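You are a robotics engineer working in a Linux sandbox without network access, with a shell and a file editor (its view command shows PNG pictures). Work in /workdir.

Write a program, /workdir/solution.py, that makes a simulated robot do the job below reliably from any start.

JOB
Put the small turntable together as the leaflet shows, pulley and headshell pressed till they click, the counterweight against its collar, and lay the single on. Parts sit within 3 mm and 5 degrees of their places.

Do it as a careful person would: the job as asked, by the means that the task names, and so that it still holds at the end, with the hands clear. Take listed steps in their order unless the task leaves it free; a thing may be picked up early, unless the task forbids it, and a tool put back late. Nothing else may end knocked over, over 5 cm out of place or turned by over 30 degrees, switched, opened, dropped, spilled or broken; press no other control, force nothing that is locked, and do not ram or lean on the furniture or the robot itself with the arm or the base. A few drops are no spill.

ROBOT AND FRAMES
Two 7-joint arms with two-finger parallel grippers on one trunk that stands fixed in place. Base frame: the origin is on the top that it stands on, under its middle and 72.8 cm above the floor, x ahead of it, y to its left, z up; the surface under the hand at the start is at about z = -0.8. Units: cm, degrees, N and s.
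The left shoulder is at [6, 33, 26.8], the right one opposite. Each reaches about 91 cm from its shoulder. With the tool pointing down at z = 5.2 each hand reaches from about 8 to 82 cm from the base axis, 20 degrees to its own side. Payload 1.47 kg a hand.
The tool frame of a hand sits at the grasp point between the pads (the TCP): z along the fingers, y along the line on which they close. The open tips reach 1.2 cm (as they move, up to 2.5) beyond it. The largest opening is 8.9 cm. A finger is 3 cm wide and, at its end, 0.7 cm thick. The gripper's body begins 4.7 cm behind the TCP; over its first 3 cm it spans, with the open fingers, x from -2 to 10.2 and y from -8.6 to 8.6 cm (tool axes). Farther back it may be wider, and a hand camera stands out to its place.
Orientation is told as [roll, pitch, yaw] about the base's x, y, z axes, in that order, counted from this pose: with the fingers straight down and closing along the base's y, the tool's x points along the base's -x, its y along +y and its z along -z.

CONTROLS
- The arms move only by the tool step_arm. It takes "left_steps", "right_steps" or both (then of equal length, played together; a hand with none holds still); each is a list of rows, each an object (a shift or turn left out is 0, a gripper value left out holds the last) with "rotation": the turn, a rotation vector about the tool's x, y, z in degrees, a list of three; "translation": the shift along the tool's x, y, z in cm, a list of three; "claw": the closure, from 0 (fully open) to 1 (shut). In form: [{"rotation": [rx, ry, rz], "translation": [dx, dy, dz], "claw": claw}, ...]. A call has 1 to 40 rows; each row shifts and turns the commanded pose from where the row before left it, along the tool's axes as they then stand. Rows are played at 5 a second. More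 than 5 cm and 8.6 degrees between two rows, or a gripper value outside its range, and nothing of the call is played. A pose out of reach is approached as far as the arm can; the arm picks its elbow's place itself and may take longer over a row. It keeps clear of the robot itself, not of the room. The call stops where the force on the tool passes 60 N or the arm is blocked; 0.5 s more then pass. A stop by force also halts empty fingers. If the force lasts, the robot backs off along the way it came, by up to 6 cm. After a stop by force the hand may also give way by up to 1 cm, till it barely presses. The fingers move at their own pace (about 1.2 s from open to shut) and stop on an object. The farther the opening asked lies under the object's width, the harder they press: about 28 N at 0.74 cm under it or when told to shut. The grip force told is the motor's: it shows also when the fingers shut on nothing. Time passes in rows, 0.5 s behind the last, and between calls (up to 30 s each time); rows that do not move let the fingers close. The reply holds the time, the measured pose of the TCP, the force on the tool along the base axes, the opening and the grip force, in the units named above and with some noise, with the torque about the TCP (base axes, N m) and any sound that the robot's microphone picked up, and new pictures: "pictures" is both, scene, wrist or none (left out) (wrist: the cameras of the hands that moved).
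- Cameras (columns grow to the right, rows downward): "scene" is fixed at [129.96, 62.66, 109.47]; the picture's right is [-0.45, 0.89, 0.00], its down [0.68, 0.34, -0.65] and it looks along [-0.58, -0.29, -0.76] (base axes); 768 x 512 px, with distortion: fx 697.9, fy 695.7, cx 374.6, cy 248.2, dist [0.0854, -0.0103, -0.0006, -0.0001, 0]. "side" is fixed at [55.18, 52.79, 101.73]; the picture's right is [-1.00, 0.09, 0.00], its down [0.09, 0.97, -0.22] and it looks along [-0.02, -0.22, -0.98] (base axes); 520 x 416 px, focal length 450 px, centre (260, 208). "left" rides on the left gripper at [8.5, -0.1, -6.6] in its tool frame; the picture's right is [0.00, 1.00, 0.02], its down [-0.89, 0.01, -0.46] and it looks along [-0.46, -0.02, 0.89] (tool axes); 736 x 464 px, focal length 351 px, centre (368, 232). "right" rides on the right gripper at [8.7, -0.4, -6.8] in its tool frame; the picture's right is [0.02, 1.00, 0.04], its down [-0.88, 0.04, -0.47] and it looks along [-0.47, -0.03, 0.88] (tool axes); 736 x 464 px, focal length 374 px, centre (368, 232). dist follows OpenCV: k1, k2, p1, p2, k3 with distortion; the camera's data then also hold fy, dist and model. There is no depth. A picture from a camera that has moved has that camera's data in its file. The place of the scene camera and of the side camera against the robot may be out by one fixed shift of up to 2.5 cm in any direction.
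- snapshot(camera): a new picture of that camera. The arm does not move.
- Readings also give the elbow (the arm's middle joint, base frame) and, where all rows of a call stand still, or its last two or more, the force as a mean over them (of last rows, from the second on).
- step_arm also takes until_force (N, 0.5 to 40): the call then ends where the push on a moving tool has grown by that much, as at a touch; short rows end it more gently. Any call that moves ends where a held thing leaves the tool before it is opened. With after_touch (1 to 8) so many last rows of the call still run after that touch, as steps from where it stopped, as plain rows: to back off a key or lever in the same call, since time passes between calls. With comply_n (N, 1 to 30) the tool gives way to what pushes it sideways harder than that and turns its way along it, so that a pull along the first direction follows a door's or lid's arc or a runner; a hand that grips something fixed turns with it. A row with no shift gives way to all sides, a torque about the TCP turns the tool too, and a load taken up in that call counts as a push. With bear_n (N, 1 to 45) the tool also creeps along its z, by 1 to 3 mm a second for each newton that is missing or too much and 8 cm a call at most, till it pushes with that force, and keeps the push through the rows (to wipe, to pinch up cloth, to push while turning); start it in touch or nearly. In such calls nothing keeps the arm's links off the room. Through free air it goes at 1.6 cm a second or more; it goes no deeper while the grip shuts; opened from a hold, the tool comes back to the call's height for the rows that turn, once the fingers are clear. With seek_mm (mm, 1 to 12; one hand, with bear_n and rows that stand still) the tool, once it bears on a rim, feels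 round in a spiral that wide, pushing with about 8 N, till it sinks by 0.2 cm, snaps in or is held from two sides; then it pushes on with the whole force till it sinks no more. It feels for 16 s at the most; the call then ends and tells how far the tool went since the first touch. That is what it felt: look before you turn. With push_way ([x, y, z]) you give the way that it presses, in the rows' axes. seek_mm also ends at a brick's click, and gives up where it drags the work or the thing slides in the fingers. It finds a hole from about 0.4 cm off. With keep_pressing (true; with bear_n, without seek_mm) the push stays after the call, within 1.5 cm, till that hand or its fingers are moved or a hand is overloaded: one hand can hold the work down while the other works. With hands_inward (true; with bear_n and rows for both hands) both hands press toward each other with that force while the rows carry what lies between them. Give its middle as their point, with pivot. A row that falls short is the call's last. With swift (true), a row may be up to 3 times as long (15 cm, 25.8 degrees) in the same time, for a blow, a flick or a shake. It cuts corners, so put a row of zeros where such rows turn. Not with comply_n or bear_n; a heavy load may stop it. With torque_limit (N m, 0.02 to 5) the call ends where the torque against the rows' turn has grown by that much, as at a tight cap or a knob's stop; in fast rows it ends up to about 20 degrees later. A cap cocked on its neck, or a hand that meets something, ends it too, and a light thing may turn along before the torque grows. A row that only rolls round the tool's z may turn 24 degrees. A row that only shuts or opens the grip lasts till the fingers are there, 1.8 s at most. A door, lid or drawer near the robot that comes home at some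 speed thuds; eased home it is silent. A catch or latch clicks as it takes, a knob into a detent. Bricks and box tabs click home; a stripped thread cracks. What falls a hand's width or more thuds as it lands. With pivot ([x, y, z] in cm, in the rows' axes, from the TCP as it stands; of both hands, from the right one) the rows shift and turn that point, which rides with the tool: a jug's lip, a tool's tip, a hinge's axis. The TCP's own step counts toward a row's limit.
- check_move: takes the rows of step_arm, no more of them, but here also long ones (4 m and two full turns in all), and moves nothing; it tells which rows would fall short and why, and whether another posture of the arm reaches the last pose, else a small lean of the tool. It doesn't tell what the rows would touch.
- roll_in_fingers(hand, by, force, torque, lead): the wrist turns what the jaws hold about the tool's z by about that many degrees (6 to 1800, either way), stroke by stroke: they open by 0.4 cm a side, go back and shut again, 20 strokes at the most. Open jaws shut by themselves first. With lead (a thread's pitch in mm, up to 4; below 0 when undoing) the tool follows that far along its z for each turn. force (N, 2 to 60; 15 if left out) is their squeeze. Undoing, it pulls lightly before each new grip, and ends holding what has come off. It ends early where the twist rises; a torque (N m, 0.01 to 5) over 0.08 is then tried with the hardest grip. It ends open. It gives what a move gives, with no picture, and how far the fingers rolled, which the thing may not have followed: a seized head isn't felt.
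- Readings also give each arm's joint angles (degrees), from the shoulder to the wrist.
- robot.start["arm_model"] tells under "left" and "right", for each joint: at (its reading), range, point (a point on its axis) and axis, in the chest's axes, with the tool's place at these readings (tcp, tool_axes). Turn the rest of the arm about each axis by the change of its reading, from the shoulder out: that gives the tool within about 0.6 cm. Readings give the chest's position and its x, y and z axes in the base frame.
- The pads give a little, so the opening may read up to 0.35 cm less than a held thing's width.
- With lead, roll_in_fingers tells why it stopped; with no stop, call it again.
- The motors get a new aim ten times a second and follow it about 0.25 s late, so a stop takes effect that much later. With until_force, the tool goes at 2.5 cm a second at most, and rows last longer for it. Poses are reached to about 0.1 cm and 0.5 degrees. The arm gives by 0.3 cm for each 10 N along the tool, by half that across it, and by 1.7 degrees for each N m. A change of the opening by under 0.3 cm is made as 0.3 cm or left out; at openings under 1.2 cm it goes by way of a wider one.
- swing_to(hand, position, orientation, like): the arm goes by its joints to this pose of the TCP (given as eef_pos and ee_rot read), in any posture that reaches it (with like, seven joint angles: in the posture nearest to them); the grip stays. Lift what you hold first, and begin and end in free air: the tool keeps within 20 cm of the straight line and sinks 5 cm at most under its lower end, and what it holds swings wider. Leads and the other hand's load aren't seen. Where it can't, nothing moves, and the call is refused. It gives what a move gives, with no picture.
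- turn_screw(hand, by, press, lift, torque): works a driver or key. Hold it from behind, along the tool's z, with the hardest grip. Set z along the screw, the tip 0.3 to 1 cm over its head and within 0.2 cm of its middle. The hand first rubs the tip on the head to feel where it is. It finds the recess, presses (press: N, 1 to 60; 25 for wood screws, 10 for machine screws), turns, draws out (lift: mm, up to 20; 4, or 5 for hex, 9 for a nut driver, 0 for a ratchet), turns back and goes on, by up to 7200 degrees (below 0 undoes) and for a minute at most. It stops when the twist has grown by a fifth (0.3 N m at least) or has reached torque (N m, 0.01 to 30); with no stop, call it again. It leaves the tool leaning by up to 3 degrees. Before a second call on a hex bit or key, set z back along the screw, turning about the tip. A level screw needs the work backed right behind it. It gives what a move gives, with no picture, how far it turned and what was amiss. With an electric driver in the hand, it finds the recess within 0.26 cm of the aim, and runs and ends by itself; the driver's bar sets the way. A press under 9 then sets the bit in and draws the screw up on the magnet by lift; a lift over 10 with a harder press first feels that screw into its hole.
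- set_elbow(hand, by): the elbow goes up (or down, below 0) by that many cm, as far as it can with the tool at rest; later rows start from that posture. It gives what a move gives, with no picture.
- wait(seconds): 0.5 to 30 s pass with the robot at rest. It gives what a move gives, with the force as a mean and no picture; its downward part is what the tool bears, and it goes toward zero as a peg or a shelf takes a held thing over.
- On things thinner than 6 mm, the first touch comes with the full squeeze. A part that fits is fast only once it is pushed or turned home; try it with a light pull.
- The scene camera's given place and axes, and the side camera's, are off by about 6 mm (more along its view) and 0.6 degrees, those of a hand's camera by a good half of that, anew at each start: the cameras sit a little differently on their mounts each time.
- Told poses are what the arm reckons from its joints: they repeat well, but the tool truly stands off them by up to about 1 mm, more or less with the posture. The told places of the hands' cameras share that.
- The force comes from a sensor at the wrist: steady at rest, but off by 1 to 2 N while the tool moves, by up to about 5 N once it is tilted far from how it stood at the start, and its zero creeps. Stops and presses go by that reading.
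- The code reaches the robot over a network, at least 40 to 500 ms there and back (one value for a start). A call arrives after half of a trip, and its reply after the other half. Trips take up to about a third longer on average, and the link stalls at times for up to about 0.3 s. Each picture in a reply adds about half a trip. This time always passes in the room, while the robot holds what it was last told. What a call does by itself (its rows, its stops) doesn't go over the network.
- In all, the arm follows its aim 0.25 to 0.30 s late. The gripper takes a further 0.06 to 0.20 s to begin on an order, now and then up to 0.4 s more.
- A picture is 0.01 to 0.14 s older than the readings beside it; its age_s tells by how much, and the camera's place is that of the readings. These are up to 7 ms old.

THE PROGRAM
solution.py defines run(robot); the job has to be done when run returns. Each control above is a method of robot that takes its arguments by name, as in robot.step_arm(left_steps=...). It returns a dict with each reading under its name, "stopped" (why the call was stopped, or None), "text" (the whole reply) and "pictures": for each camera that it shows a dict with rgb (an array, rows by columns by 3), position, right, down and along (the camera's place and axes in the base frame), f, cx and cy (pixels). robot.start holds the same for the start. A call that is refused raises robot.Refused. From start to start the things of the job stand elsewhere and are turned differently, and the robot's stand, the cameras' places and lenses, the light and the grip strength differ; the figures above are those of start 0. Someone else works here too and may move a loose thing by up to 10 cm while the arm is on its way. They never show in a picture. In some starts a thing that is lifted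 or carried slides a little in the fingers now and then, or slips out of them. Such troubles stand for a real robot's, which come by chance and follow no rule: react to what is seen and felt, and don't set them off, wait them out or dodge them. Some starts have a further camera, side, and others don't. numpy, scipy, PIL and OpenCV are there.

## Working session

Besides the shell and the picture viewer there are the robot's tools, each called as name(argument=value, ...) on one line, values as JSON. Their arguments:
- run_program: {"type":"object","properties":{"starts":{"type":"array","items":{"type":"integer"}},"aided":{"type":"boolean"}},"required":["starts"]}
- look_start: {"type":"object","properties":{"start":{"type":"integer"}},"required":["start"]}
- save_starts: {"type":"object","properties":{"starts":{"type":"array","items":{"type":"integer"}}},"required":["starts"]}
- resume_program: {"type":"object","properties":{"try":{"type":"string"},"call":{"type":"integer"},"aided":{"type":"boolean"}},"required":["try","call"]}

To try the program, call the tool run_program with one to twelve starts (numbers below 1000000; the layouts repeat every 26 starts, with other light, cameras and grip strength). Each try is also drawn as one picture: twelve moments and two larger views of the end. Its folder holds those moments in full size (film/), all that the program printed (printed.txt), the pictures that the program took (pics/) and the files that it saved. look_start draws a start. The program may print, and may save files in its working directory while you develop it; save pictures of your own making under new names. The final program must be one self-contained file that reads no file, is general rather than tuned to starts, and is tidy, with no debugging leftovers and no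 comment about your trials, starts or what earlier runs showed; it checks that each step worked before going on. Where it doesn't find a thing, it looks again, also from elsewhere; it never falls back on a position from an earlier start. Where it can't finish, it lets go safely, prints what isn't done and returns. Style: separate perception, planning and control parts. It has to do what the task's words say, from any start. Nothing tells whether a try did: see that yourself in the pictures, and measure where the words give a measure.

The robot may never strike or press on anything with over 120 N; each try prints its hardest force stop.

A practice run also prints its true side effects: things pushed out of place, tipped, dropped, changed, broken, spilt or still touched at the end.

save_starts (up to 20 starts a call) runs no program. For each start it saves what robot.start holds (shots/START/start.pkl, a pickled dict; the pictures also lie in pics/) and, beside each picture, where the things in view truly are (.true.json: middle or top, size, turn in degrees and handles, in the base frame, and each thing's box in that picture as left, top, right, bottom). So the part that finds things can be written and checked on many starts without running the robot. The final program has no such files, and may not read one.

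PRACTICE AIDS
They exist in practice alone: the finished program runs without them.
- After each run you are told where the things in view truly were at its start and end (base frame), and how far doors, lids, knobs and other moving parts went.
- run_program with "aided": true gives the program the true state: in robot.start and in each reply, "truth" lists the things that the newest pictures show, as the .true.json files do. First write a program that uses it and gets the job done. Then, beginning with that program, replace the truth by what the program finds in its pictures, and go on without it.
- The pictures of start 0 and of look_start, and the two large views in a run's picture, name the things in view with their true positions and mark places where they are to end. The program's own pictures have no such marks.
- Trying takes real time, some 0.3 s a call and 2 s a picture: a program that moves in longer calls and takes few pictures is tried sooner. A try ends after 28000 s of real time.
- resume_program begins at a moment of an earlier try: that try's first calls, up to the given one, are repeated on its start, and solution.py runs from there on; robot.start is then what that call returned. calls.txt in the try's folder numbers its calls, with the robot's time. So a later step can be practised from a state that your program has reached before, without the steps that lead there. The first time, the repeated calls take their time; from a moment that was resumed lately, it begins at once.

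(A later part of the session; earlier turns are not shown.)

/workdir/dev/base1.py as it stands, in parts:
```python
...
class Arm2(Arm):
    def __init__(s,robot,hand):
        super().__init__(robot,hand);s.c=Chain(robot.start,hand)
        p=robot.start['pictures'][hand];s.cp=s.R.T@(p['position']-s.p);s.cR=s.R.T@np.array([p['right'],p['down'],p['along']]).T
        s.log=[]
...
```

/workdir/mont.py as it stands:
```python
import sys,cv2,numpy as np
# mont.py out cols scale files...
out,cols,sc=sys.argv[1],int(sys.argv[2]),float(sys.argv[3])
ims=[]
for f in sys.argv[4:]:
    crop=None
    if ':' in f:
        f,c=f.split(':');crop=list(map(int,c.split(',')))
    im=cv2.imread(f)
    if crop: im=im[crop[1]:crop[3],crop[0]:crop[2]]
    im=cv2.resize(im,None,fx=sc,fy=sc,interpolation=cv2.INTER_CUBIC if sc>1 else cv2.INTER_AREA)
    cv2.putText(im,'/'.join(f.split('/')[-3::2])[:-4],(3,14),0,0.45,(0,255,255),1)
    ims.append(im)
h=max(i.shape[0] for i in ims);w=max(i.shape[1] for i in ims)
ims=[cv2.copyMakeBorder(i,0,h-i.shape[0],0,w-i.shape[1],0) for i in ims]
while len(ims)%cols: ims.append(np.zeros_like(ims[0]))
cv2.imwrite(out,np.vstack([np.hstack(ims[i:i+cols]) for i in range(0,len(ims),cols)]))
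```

```bash
cd /workdir; sed -n 4,72p runs/004_start1/printed.txt | cut -c1-150; ls runs/004_start1; ls runs/004_start1/pics/*.png | xargs -n1 basename | tr '\n' ' '
```

```text
swing [45, 30, 30] [  4.4 -17.    0.  122.5  -0.   74.5   4.4] -> [44.95 29.96 30.04] [4.5, -17.1, -0.2, 122.5, 0.1, 74.7, 4.3] 9.4 None
row (0, 0, 0) (0, 0, 0) 1 [44.95, 29.96, 30.05] [0.2, -0.1, -179.9] [0.2, 0.3, 0.2] 10.2
row (0, 0, 0) (0, 0, 0) 1 [44.95, 29.96, 30.05] [0.2, -0.1, -179.9] [0.2, 0.5, 0.5] 11.0
row (0, 0, 0) (0, 0, 0) 1 [44.95, 29.96, 30.05] [0.2, -0.1, -179.9] [0.0, 0.0, 0.3] 11.8
row (0.02, 0, 0) (0, 0, 0) 1 [45.03, 29.99, 30.02] [0.2, -0.1, -179.9] [-0.1, 0.2, 0.1] 12.6
row (0.02, 0, 0) (0, 0, 0) 1 [45.03, 29.99, 30.03] [0.2, -0.1, -179.9] [-0.2, 0.4, 0.1] 13.4
row (0.02, 0, 0) (0, 0, 0) 1 [45.03, 29.99, 30.03] [0.2, -0.1, -179.9] [-0.2, 0.1, -0.1] 14.2
row (0.02, 0, 0) (0, 0, 0) 1 [45.03, 29.99, 30.02] [0.2, -0.1, -179.9] [-0.2, 0.3, 0.1] 15.0
row (0.02, 0, 0) (0, 0, 0) 1 [45.03, 29.99, 30.02] [0.2, -0.1, -179.9] [0.0, 0.0, 0.1] 15.8
row (0.02, 0, 0) (0, 0, 0) 1 [45.16, 30.03, 30.03] [0.2, -0.1, -179.9] [0.1, 0.2, 0.1] 16.8
row (-0.02, 0, 0) (0, 0, 0) 1 [45.15, 30.02, 30.02] [0.2, -0.1, -179.9] [0.0, 0.3, 0.0] 17.6
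row (-0.02, 0, 0) (0, 0, 0) 1 [45.06, 30.0, 30.01] [0.2, -0.1, -179.9] [-0.6, -0.1, -0.6] 18.4
row (-0.02, 0, 0) (0, 0, 0) 1 [45.04, 29.99, 30.01] [0.2, -0.1, -179.9] [-0.1, 0.3, 0.0] 19.2
row (-0.02, 0, 0) (0, 0, 0) 1 [45.04, 29.99, 30.01] [0.2, -0.1, -179.9] [-0.1, 0.2, 0.1] 20.0
row (-0.02, 0, 0) (0, 0, 0) 1 [45.04, 29.99, 30.01] [0.2, -0.1, -179.9] [-0.2, 0.2, 0.0] 20.8
row (-0.02, 0, 0) (0, 0, 0) 1 [45.04, 29.99, 30.01] [0.2, -0.1, -179.9] [0.0, 0.1, 0.0] 21.6
row (-0.02, 0, 0) (0, 0, 0) 1 [45.04, 29.99, 30.01] [0.2, -0.1, -179.9] [0.2, -0.1, -0.1] 22.4
row (-0.02, 0, 0) (0, 0, 0) 1 [44.94, 29.98, 30.02] [0.2, -0.1, -180.0] [0.0, 0.0, 0.0] 23.2
row (0, 0.05, 0) (0, 0, 0) 1 [44.94, 29.98, 30.02] [0.2, -0.1, -179.9] [0.1, -0.2, -0.1] 24.0
row (0, 0.05, 0) (0, 0, 0) 1 [44.95, 29.86, 30.0] [0.2, -0.1, -180.0] [0.2, 0.3, 0.1] 24.8
row (0, 0.05, 0) (0, 0, 0) 1 [44.95, 29.86, 30.0] [0.2, -0.1, -179.9] [0.2, 0.0, 0.1] 25.6
row (0, 0.05, 0) (0, 0, 0) 1 [44.98, 29.76, 30.02] [0.2, -0.1, -180.0] [0.2, 0.2, 0.2] 26.4
row (0, 0.05, 0) (0, 0, 0) 1 [44.97, 29.79, 30.01] [0.2, -0.1, -179.9] [0.3, 0.1, 0.3] 27.2
row (0, 0.05, 0) (0, 0, 0) 1 [45.01, 29.7, 30.03] [0.2, -0.1, -180.0] [0.2, 0.2, 0.1] 28.0
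row (0, -0.05, 0) (0, 0, 0) 1 [45.01, 29.71, 30.03] [0.2, -0.1, -179.9] [0.0, 0.2, 0.0] 28.8
row (0, -0.05, 0) (0, 0, 0) 1 [44.97, 29.81, 29.99] [0.2, -0.1, -179.9] [0.2, 0.2, 0.1] 29.6
row (0, -0.05, 0) (0, 0, 0) 1 [44.97, 29.8, 29.99] [0.2, -0.1, -179.9] [0.1, 0.1, 0.0] 30.4
row (0, -0.05, 0) (0, 0, 0) 1 [44.94, 29.91, 29.98] [0.2, -0.1, -179.9] [-0.1, 0.2, 0.2] 31.2
row (0, -0.05, 0) (0, 0, 0) 1 [44.95, 29.91, 29.99] [0.2, -0.1, -179.9] [0.0, 0.1, 0.3] 32.0
row (0, -0.05, 0) (0, 0, 0) 1 [44.92, 30.01, 29.98] [0.2, -0.1, -179.9] [0.1, 0.1, 0.1] 32.8
row (0, 0, 0) (0, 0, 0.2) 1 [44.93, 30.0, 29.98] [0.2, -0.1, -179.9] [0.0, 0.1, 0.1] 33.6
row (0, 0, 0) (0, 0, 0.2) 1 [44.93, 30.01, 29.98] [0.2, -0.1, 179.5] [0.0, -0.1, -0.1] 34.4
row (0, 0, 0) (0, 0, 0.2) 1 [44.93, 30.0, 29.98] [0.2, -0.1, 179.6] [0.1, 0.3, 0.2] 35.1
row (0, 0, 0) (0, 0, 0.2) 1 [44.93, 30.01, 29.98] [0.2, -0.1, 179.0] [0.0, 0.2, 0.5] 36.0
row (0, 0, 0) (0, 0, 0.2) 1 [44.93, 30.01, 29.98] [0.2, -0.1, 179.1] [0.2, 0.3, 0.1] 36.7
row (0, 0, 0) (0, 0, 0.2) 1 [44.93, 30.0, 29.98] [0.2, -0.1, 179.1] [0.1, 0.0, 0.3] 37.5
row (0, 0, 0) (0, 0, -0.2) 1 [44.93, 30.0, 29.98] [0.2, -0.1, 179.1] [-0.1, 0.2, 0.3] 38.3
row (0, 0, 0) (0, 0, -0.2) 1 [44.93, 30.0, 29.98] [0.2, -0.1, 179.1] [0.1, 0.3, 0.1] 39.1
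row (0, 0, 0) (0, 0, -0.2) 1 [44.93, 30.0, 29.98] [0.2, -0.1, 179.6] [0.0, 0.2, -0.1] 39.9
row (0, 0, 0) (0, 0, -0.2) 1 [44.93, 30.01, 29.97] [0.2, -0.1, 179.6] [0.2, 0.2, 0.2] 40.7
row (0, 0, 0) (0, 0, -0.2) 1 [44.93, 30.01, 29.97] [0.2, -0.1, 179.6] [0.2, 0.2, 0.2] 41.5
row (0, 0, 0) (0, 0, -0.2) 1 [44.93, 30.0, 29.97] [0.2, -0.1, -179.9] [0.0, 0.3, 0.4] 42.3
row (2, 0, 0) (0, 0, 0) 1 [46.99, 30.03, 29.96] [0.2, -0.1, -179.9] [-0.2, 0.1, 0.1] 43.1
row (0, 0, 0) (0, 0, 0) 1 [47.01, 30.03, 29.98] [0.2, 0.0, -179.9] [-0.3, 0.1, 0.4] 43.9
row (0, 0, 0) (0, 0, 0) 4 [47.0, 30.03, 29.97] [0.2, -0.1, -180.0] [-0.3, 0.1, 0.2] 45.3
row (-2, 0, 0) (0, 0, 0) 1 [44.96, 29.96, 29.93] [0.2, 0.0, -180.0] [0.2, 0.4, 0.3] 46.1
row (0, 0, 0) (0, 0, 0) 1 [44.99, 29.98, 29.93] [0.2, -0.1, -180.0] [0.3, 0.5, 0.2] 46.9
row (0, 0, 0) (0, 0, 0) 4 [44.98, 29.98, 29.93] [0.2, -0.1, -180.0] [0.1, 0.6, 0.2] 48.3
row (0, 2, 0) (0, 0, 0) 1 [44.9, 28.03, 30.02] [0.2, -0.1, -180.0] [-0.5, 0.2, 0.4] 49.2
row (0, 0, 0) (0, 0, 0) 1 [44.91, 28.06, 30.02] [0.2, -0.1, -179.9] [-0.4, 0.5, 0.2] 50.0
row (0, 0, 0) (0, 0, 0) 4 [44.91, 28.06, 30.02] [0.2, -0.1, -179.9] [-0.5, 0.2, 0.1] 51.4
row (0, -2, 0) (0, 0, 0) 1 [44.95, 29.99, 30.03] [0.3, 0.0, -180.0] [-0.1, 0.0, 0.3] 52.2
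row (0, 0, 0) (0, 0, 0) 1 [44.95, 29.98, 30.03] [0.2, -0.1, -180.0] [-0.1, 0.1, 0.2] 53.0
row (0, 0, 0) (0, 0, 0) 4 [44.95, 29.98, 30.03] [0.2, -0.1, -180.0] [0.1, 0.3, 0.2] 54.4
row (0, 0, 2) (0, 0, 0) 1 [44.95, 30.03, 27.98] [0.2, -0.1, -179.9] [0.3, 0.4, -0.1] 55.2
row (0, 0, 0) (0, 0, 0) 1 [44.96, 29.98, 27.95] [0.2, -0.1, -179.9] [0.1, 0.2, 0.0] 56.0
row (0, 0, 0) (0, 0, 0) 4 [44.97, 29.98, 27.96] [0.2, -0.1, -179.9] [0.1, 0.1, 0.3] 57.4
row (0, 0, -2) (0, 0, 0) 1 [44.89, 29.98, 30.01] [0.2, 0.0, -179.9] [-0.1, -0.1, -0.1] 58.2
row (0, 0, 0) (0, 0, 0) 1 [44.91, 29.98, 29.99] [0.2, -0.1, -180.0] [0.0, 0.2, 0.2] 59.0
row (0, 0, 0) (0, 0, 0) 4 [44.9, 29.98, 29.99] [0.2, -0.1, -179.9] [-0.1, 0.0, 0.3] 60.4
clock: 63.0
left_eef_pos: [44.9, 29.98, 29.99]
left_ee_rot: [0.2, -0.1, -179.9]
left_contact_force: [-0.2, 0.1, 0.2]
left_mean force: [-0.18, 0.05, 0.16]
left_moment: [-0.02, -0.05, 0.0]
left_width: 8.89
left_grip_force: 0.1
left_joint angles: [4.4, -17.2, -0.1, 122.6, 0.2, 74.6, 4.3]
calls.txt
film
film.png
log.pkl
pics
printed.txt
solution.py
000_left.png 000_right.png 000_scene.png 000_side.png 077_left.png 079_left.png 082_left.png 084_left.png 086_left.png 089_left.png 091_left.png 094_left.png 096_left.png 099_left.png 101_left.png 105_left.png 107_left.png 110_left.png 112_left.png 116_left.png 118_left.png 121_left.png 123_left.png 127_left.png 129_left.png 131_left.png 135_left.png 137_left.png 139_left.png 142_left.png 150_left.png 151_right.png 155_left.png 156_right.png 159_left.png 160_right.png 163_left.png 164_right.png 167_left.png 168_right.png 
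```

```bash
cd /workdir && P=runs/004_start1/pics; python3 mont.py pics/a.png 2 1 $P/{077,082,091,096,107,110,118,129}_left.png;  python3 mont.py pics/b.png 2 1 $P/{151,160,168}_right.png $P/159_left.png
```

```text
(no output)
```

View /workdir/pics/a.png

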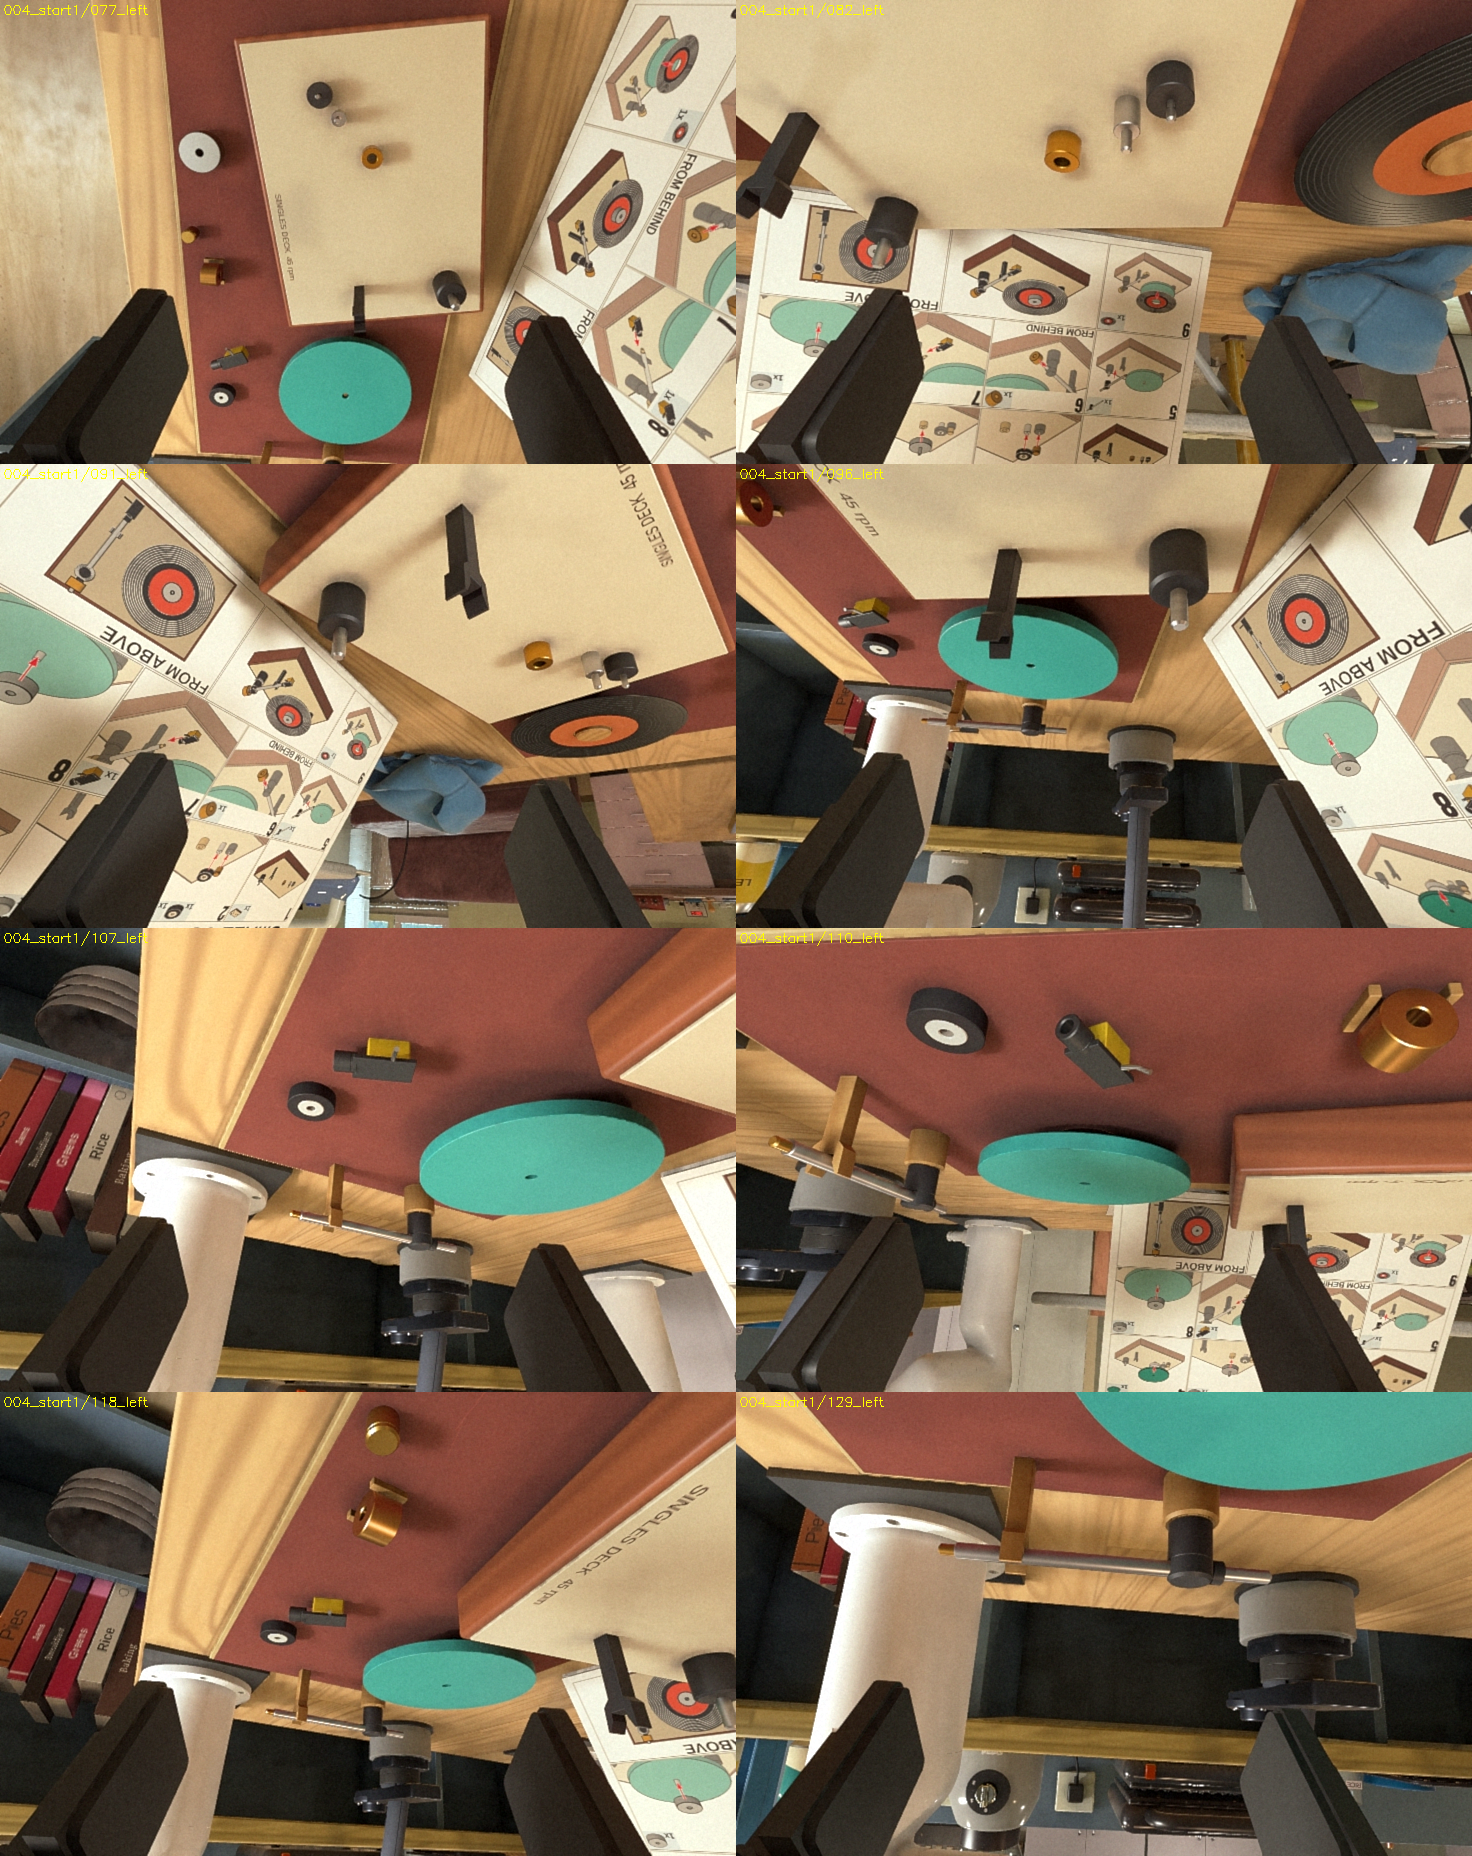

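View /workdir/pics/b.png

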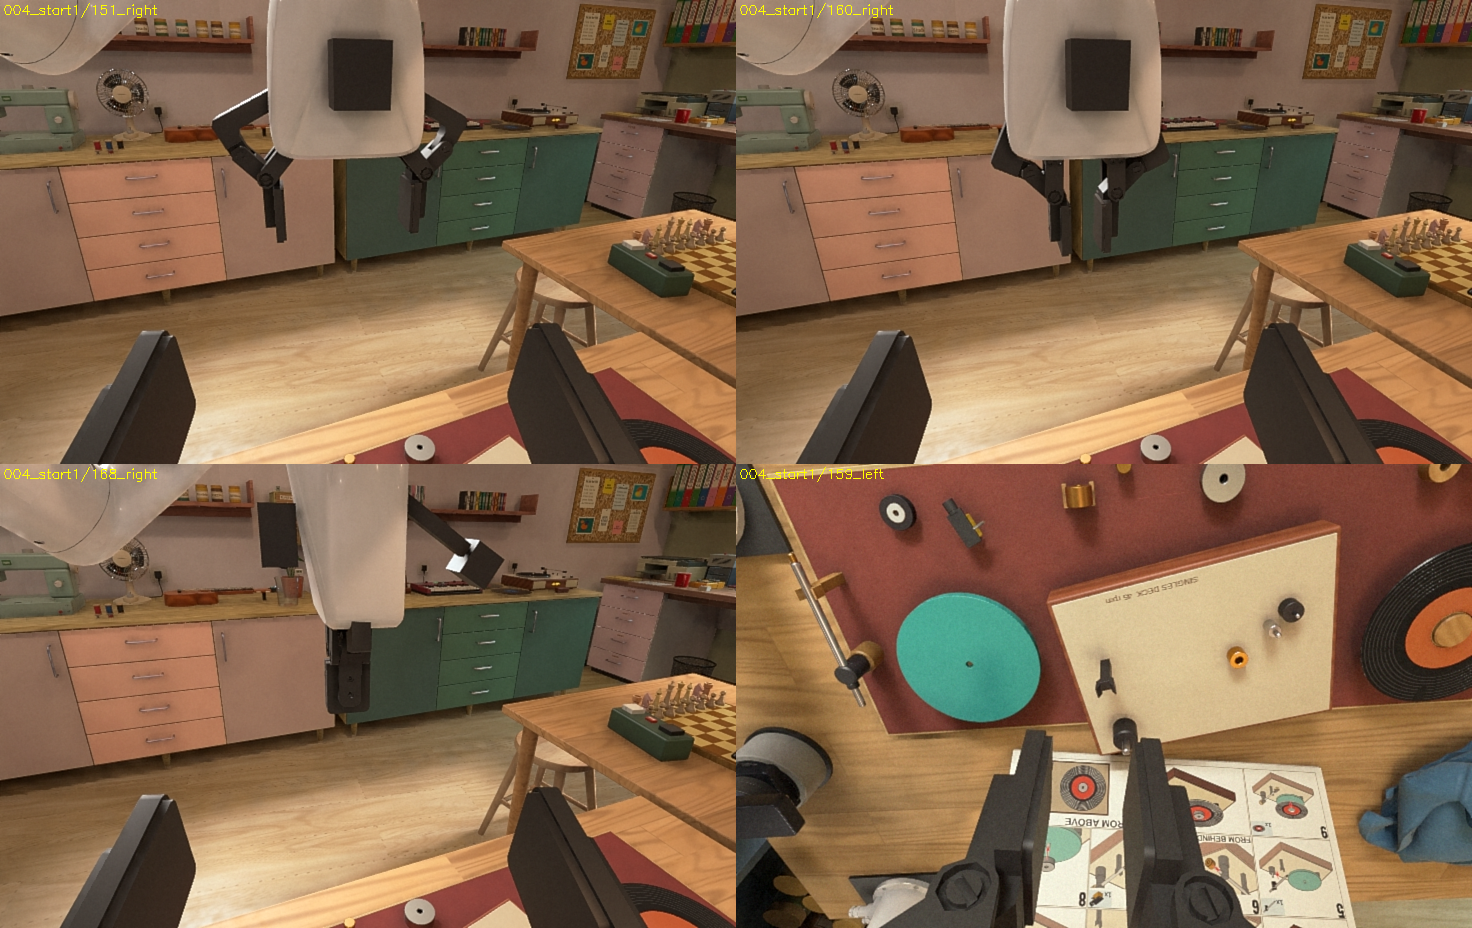

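```bash
cd /workdir && cat > dev/rect.py <<'E'
import numpy as np,cv2,pickle
def proj(pic,P):
    d=P-pic['position'];z=d@pic['along']
    return np.stack([pic['cx']+pic['f']*(d@pic['right'])/z-0.5,pic['cy']+pic['f']*(d@pic['down'])/z-0.5],-1)
def rect(pic,o,u,v,ur,vr,sc=50,g=1.,gamma=1.):
    us=np.arange(ur[0],ur[1],1/sc);vs=np.arange(vr[1],vr[0],-1/sc)
    P=np.array(o)+us[None,:,None]*np.array(u)+vs[:,None,None]*np.array(v)
    uv=(pic.project(P) if hasattr(pic,'project') else proj(pic,P)).astype(np.float32)
    rgb=pic.rgb if hasattr(pic,'project') else pic['rgb']
    im=cv2.remap(np.ascontiguousarray(rgb[...,::-1]),uv[...,0],uv[...,1],cv2.INTER_CUBIC)
    im=(255*(im/255.)**gamma).astype(np.uint8)
    ov=im.copy()
    for a in np.arange(np.ceil(ur[0]/g)*g,ur[1],g):
        x=int(round((a-ur[0])*sc));cv2.line(ov,(x,0),(x,len(vs)),(255,255,0),1);
    for a in np.arange(np.ceil(vr[0]/g)*g,vr[1],g):
        y=int(round((vr[1]-a)*sc));cv2.line(ov,(0,y),(len(us),y),(255,255,0),1)
    im=cv2.addWeighted(im,.7,ov,.3,0)
    for a in np.arange(np.ceil(ur[0]),ur[1],1): cv2.putText(im,'%d'%a,(int((a-ur[0])*sc)+2,12),0,.4,(0,255,0),1)
    for a in np.arange(np.ceil(vr[0]),vr[1],1): cv2.putText(im,'%d'%a,(1,int((vr[1]-a)*sc)-2),0,.4,(0,255,0),1)
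    return im
def tile(ims,cols):
    h=max(i.shape[0] for i in ims);w=max(i.shape[1] for i in ims)
    ims=[cv2.copyMakeBorder(i,0,h-i.shape[0]+2,0,w-i.shape[1]+2,0) for i in ims]
    while len(ims)%cols: ims.append(np.zeros_like(ims[0]))
    return np.vstack([np.hstack(ims[i:i+cols]) for i in range(0,len(ims),cols)])
E
cat > /tmp/a.py <<'E'
import sys;sys.path.insert(0,'dev')
from rect import *
Ll,Rl=pickle.load(open('runs/004_start1/log.pkl','rb'))
print([(i,l[0]) for i,l in enumerate(Ll)])
ims=[]
for k in (0,1,2,3):
    _,_,p,R,_,w=Ll[-5+k]
    ims.append(rect(Rl[k][1],p-R[:,0]*1,-R[:,1],-R[:,2],(-9,9),(-3,11),36,gamma=.6))
_,_,p,R,_,w=Ll[-1]
ims.append(rect(Rl[4][1],p,R[:,0],-R[:,2],(-7,12),(-3,11),36,gamma=.6))
cv2.imwrite('pics/a.png',tile([ims[0],ims[2],ims[3],ims[4]],2))
E
python3 /tmp/a.py
```

```text
[(0, 'plinth'), (1, 'drive'), (2, 'drive'), (3, 'drive'), (4, 'drive'), (5, 'plinth'), (6, 'post'), (7, 'post'), (8, 'post'), (9, 'post'), (10, 'post'), (11, 'headshell'), (12, 'headshell'), (13, 'headshell'), (14, 'headshell'), (15, 'counterweight'), (16, 'counterweight'), (17, 'counterweight'), (18, 'counterweight'), (19, 'arm'), (20, 'arm'), (21, 'arm'), (22, 'hub'), (23, 'hub'), (24, 'hub'), (25, 'single'), (26, 'claw'), (27, 'claw'), (28, 'claw'), (29, 'claw'), (30, 'claw')]
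```

View /workdir/pics/a.png

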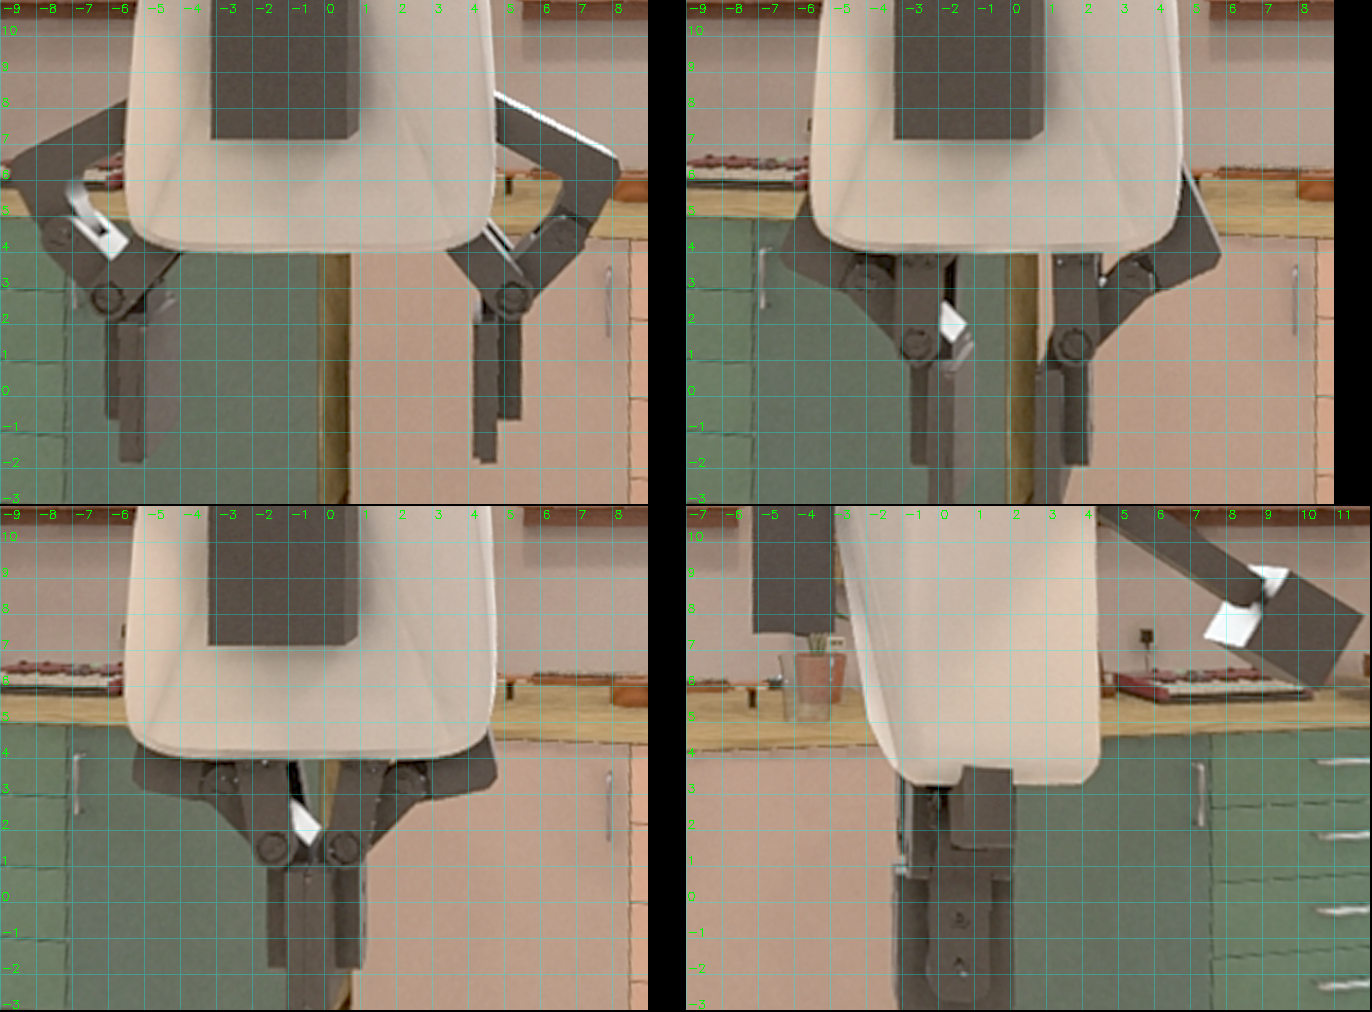

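```bash
cd /workdir && cat > /tmp/ba.py <<'E'
import sys;sys.path.insert(0,'dev')
from rect import *
from scipy.optimize import least_squares
from scipy.spatial.transform import Rotation as Rot
Ll,Rl=pickle.load(open('runs/004_start1/log.pkl','rb'))
pics=[l[1] for l in Ll[:27]]
sift=cv2.SIFT_create(contrastThreshold=0.02)
F=[sift.detectAndCompute(cv2.cvtColor(p['rgb'],cv2.COLOR_RGB2GRAY),None) for p in pics]
bf=cv2.BFMatcher();M=[]
for i in range(len(pics)):
    for j in range(i):
        for a,b in bf.knnMatch(F[i][1],F[j][1],k=2):
            if a.distance<0.7*b.distance: M.append((i,j,*F[i][0][a.queryIdx].pt,*F[j][0][a.trainIdx].pt))
M=np.array(M);M[:,2:]-=0.25
Rs=np.array([np.array([p['right'],p['down'],p['along']]).T for p in pics]);Ps=np.array([p['position'] for p in pics]);f=pics[0]['f']
def res(x,M):
    R=Rs@Rot.from_rotvec(x[3:6]).as_matrix();P=Ps+Rs@x[:3];i=M[:,0].astype(int);j=M[:,1].astype(int)
    def ray(i,uv):
        n=(uv+0.5-[368,232])/(f*(1+(x[6] if len(x)>6 else 0)))
        if len(x)>7: n=n*(1+x[7]*(n**2).sum(1))[:,None]
        d=np.einsum('nij,nj->ni',R[i],np.c_[n,np.ones(len(n))]);return d/np.linalg.norm(d,axis=1)[:,None]
    a=ray(i,M[:,2:4]);b=ray(j,M[:,4:6]);t=P[j]-P[i]
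    return f*(np.cross(a,b)*t).sum(1)/np.sqrt((np.cross(a,t)**2).sum(1)+(np.cross(b,t)**2).sum(1))
M=M[np.abs(res(np.zeros(6),M))<15]
for n in (8,7,6):
    r=least_squares(res,np.zeros(n),args=(M,),loss='soft_l1',f_scale=1)
    r=least_squares(res,r.x,args=(M,),loss='cauchy',f_scale=.4)
    print(len(M),np.round(r.x[:3],3),np.round(np.degrees(r.x[3:6]),3),r.x[6:],np.median(np.abs(r.fun)),np.median(np.abs(res(np.zeros(6),M))))
x=r.x
for l in Ll:
    p=l[1];R=np.array([p['right'],p['down'],p['along']]).T;p['position']=p['position']+R@x[:3];R=R@Rot.from_rotvec(x[3:6]).as_matrix();p['right'],p['down'],p['along']=R.T
pickle.dump(Ll,open('/workdir/dev/geo1.pkl','wb'))
def tri(*obs):
    A=np.zeros((3,3));b=np.zeros(3)
    for k,u,v in obs:
        p=Ll[k][1];d=p['along']+p['right']*(u-368)/f+p['down']*(v-232)/f;d/=np.linalg.norm(d);m=np.eye(3)-np.outer(d,d);A+=m;b+=m@p['position']
    X=np.linalg.solve(A,b);a=np.radians(-170);d=X-[54.4,13.3,0.3]
    return np.round(X,2),np.round([d[0]*np.cos(a)+d[1]*np.sin(a),-d[0]*np.sin(a)+d[1]*np.cos(a),d[2]],2)
print('bearing',tri((0,372,157),(2,1063-736,161)))
print('idler',tri((0,337,118),(2,1126-736,149)))
print('motor',tri((0,317,94),(2,1171-736,117)))
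print('pivot',tri((0,454,305),(8,1180-736,623-464),(6,339,655-464)))
print('fork',tri((0,359,289),(8,1009-736,553-464),(6,459,512-464)))
print('corner',tri((0,486,20),(2,1223-736,225)))
E
python3 /tmp/ba.py
```

```text
5259 [-0.252  0.364  0.23 ] [ 0.179 -0.209 -0.174] [ 0.00023436 -0.00079879] 0.42880652946270786 1.4014166323498254
5259 [-0.252  0.363  0.232] [ 0.173 -0.211 -0.175] [0.00050784] 0.4272874864708823 1.4014166323498254
5259 [-0.251  0.363  0.25 ] [ 0.179 -0.212 -0.175] [] 0.4275214478823953 1.4014166323498254
bearing (array([57.9 , 13.87,  5.79]), array([-3.54,  0.04,  5.49]))
idler (array([60.85, 16.83,  7.14]), array([-6.96, -2.35,  6.84]))
motor (array([62.44, 18.45,  6.68]), array([-8.81, -3.68,  6.38]))
pivot (array([46.12,  5.57,  8.72]), array([9.5 , 6.18, 8.42]))
fork (array([44.53, 13.96,  4.28]), array([ 9.61, -2.36,  3.98]))
corner (array([68.84,  6.05,  4.19]), array([-12.97,   9.64,   3.89]))
```

```bash
cd /workdir && cat > /tmp/a.py <<'E'
import sys;sys.path.insert(0,'dev')
from rect import *
Ll=pickle.load(open('dev/geo1.pkl','rb'))
Z=np.array([0,0,1.])
def side(k,xy,ur,vr,sc=70,u=None,**kw):
    p=Ll[k][1];o=np.array([xy[0],xy[1],0.3]);d=o-p['position']
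    if u is None: u=np.cross(d,Z)
    u=np.array(u)/np.linalg.norm(u)
    return rect(p,o,u,Z,ur,vr,sc,g=.5,**kw)
ims=[side(2,(57.9,13.87),(-2,2),(3,10)),side(2,(60.85,16.83),(-2,2),(3,10)),side(2,(62.44,18.45),(-2,2),(3,10),gamma=.7),side(8,(46.12,5.57),(-2,2),(3,10),gamma=.7),side(2,(44.53,13.96+.4),(-2,2),(3,10),u=(.985,.174,0),gamma=.6)]
a=tile(ims,5)
b=tile([side(20,(18.1,19.2),(-9,9),(1,7),78,u=(0,1,0),gamma=.7)],1)
c=tile([rect(Ll[19][1],[18.1,19.2,5.2],[0,1,0],[-1,0,0],(-9,9),(-2,2),78,g=.5,gamma=.7)],1)
cv2.imwrite('pics/a.png',tile([a,b,c],1))
h=np.radians(114);u=np.array([np.cos(h),np.sin(h),0]);n=np.cross(Z,u)
ims=[rect(Ll[11][1],[33.1,28.2,2.3],u,n,(-3,3),(-2,2),78,g=.5,gamma=.6),side(12,np.array([33.1,28.2,0])+n*.6,(-3,3),(-1,3),78,u=u,gamma=.6),
side(14,np.array([33.1,28.2,0])+u*2.1,(-3,3),(-1,3),78,u=n,gamma=.6),
side(17,(43.5,30.1),(-3,3),(-1,4),78,u=(1,0,0),gamma=.7),side(23,(78.4,32.4),(-3,3),(-.5,5.6),78),side(24,(78.4,32.4),(-3,3),(-.5,5.6),78),
side(17,(47.6,31.4),(-3,3),(-1,3),78),rect(Ll[11][1],[26.5,29.2,1.3],u,n,(-3,3),(-2,2),78,g=.5,gamma=.6),side(25,(80.1,14.1),(-3,3),(1,5),78)]
cv2.imwrite('pics/b.png',tile(ims,3))
E
python3 /tmp/a.py
```

```text
(no output)
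```

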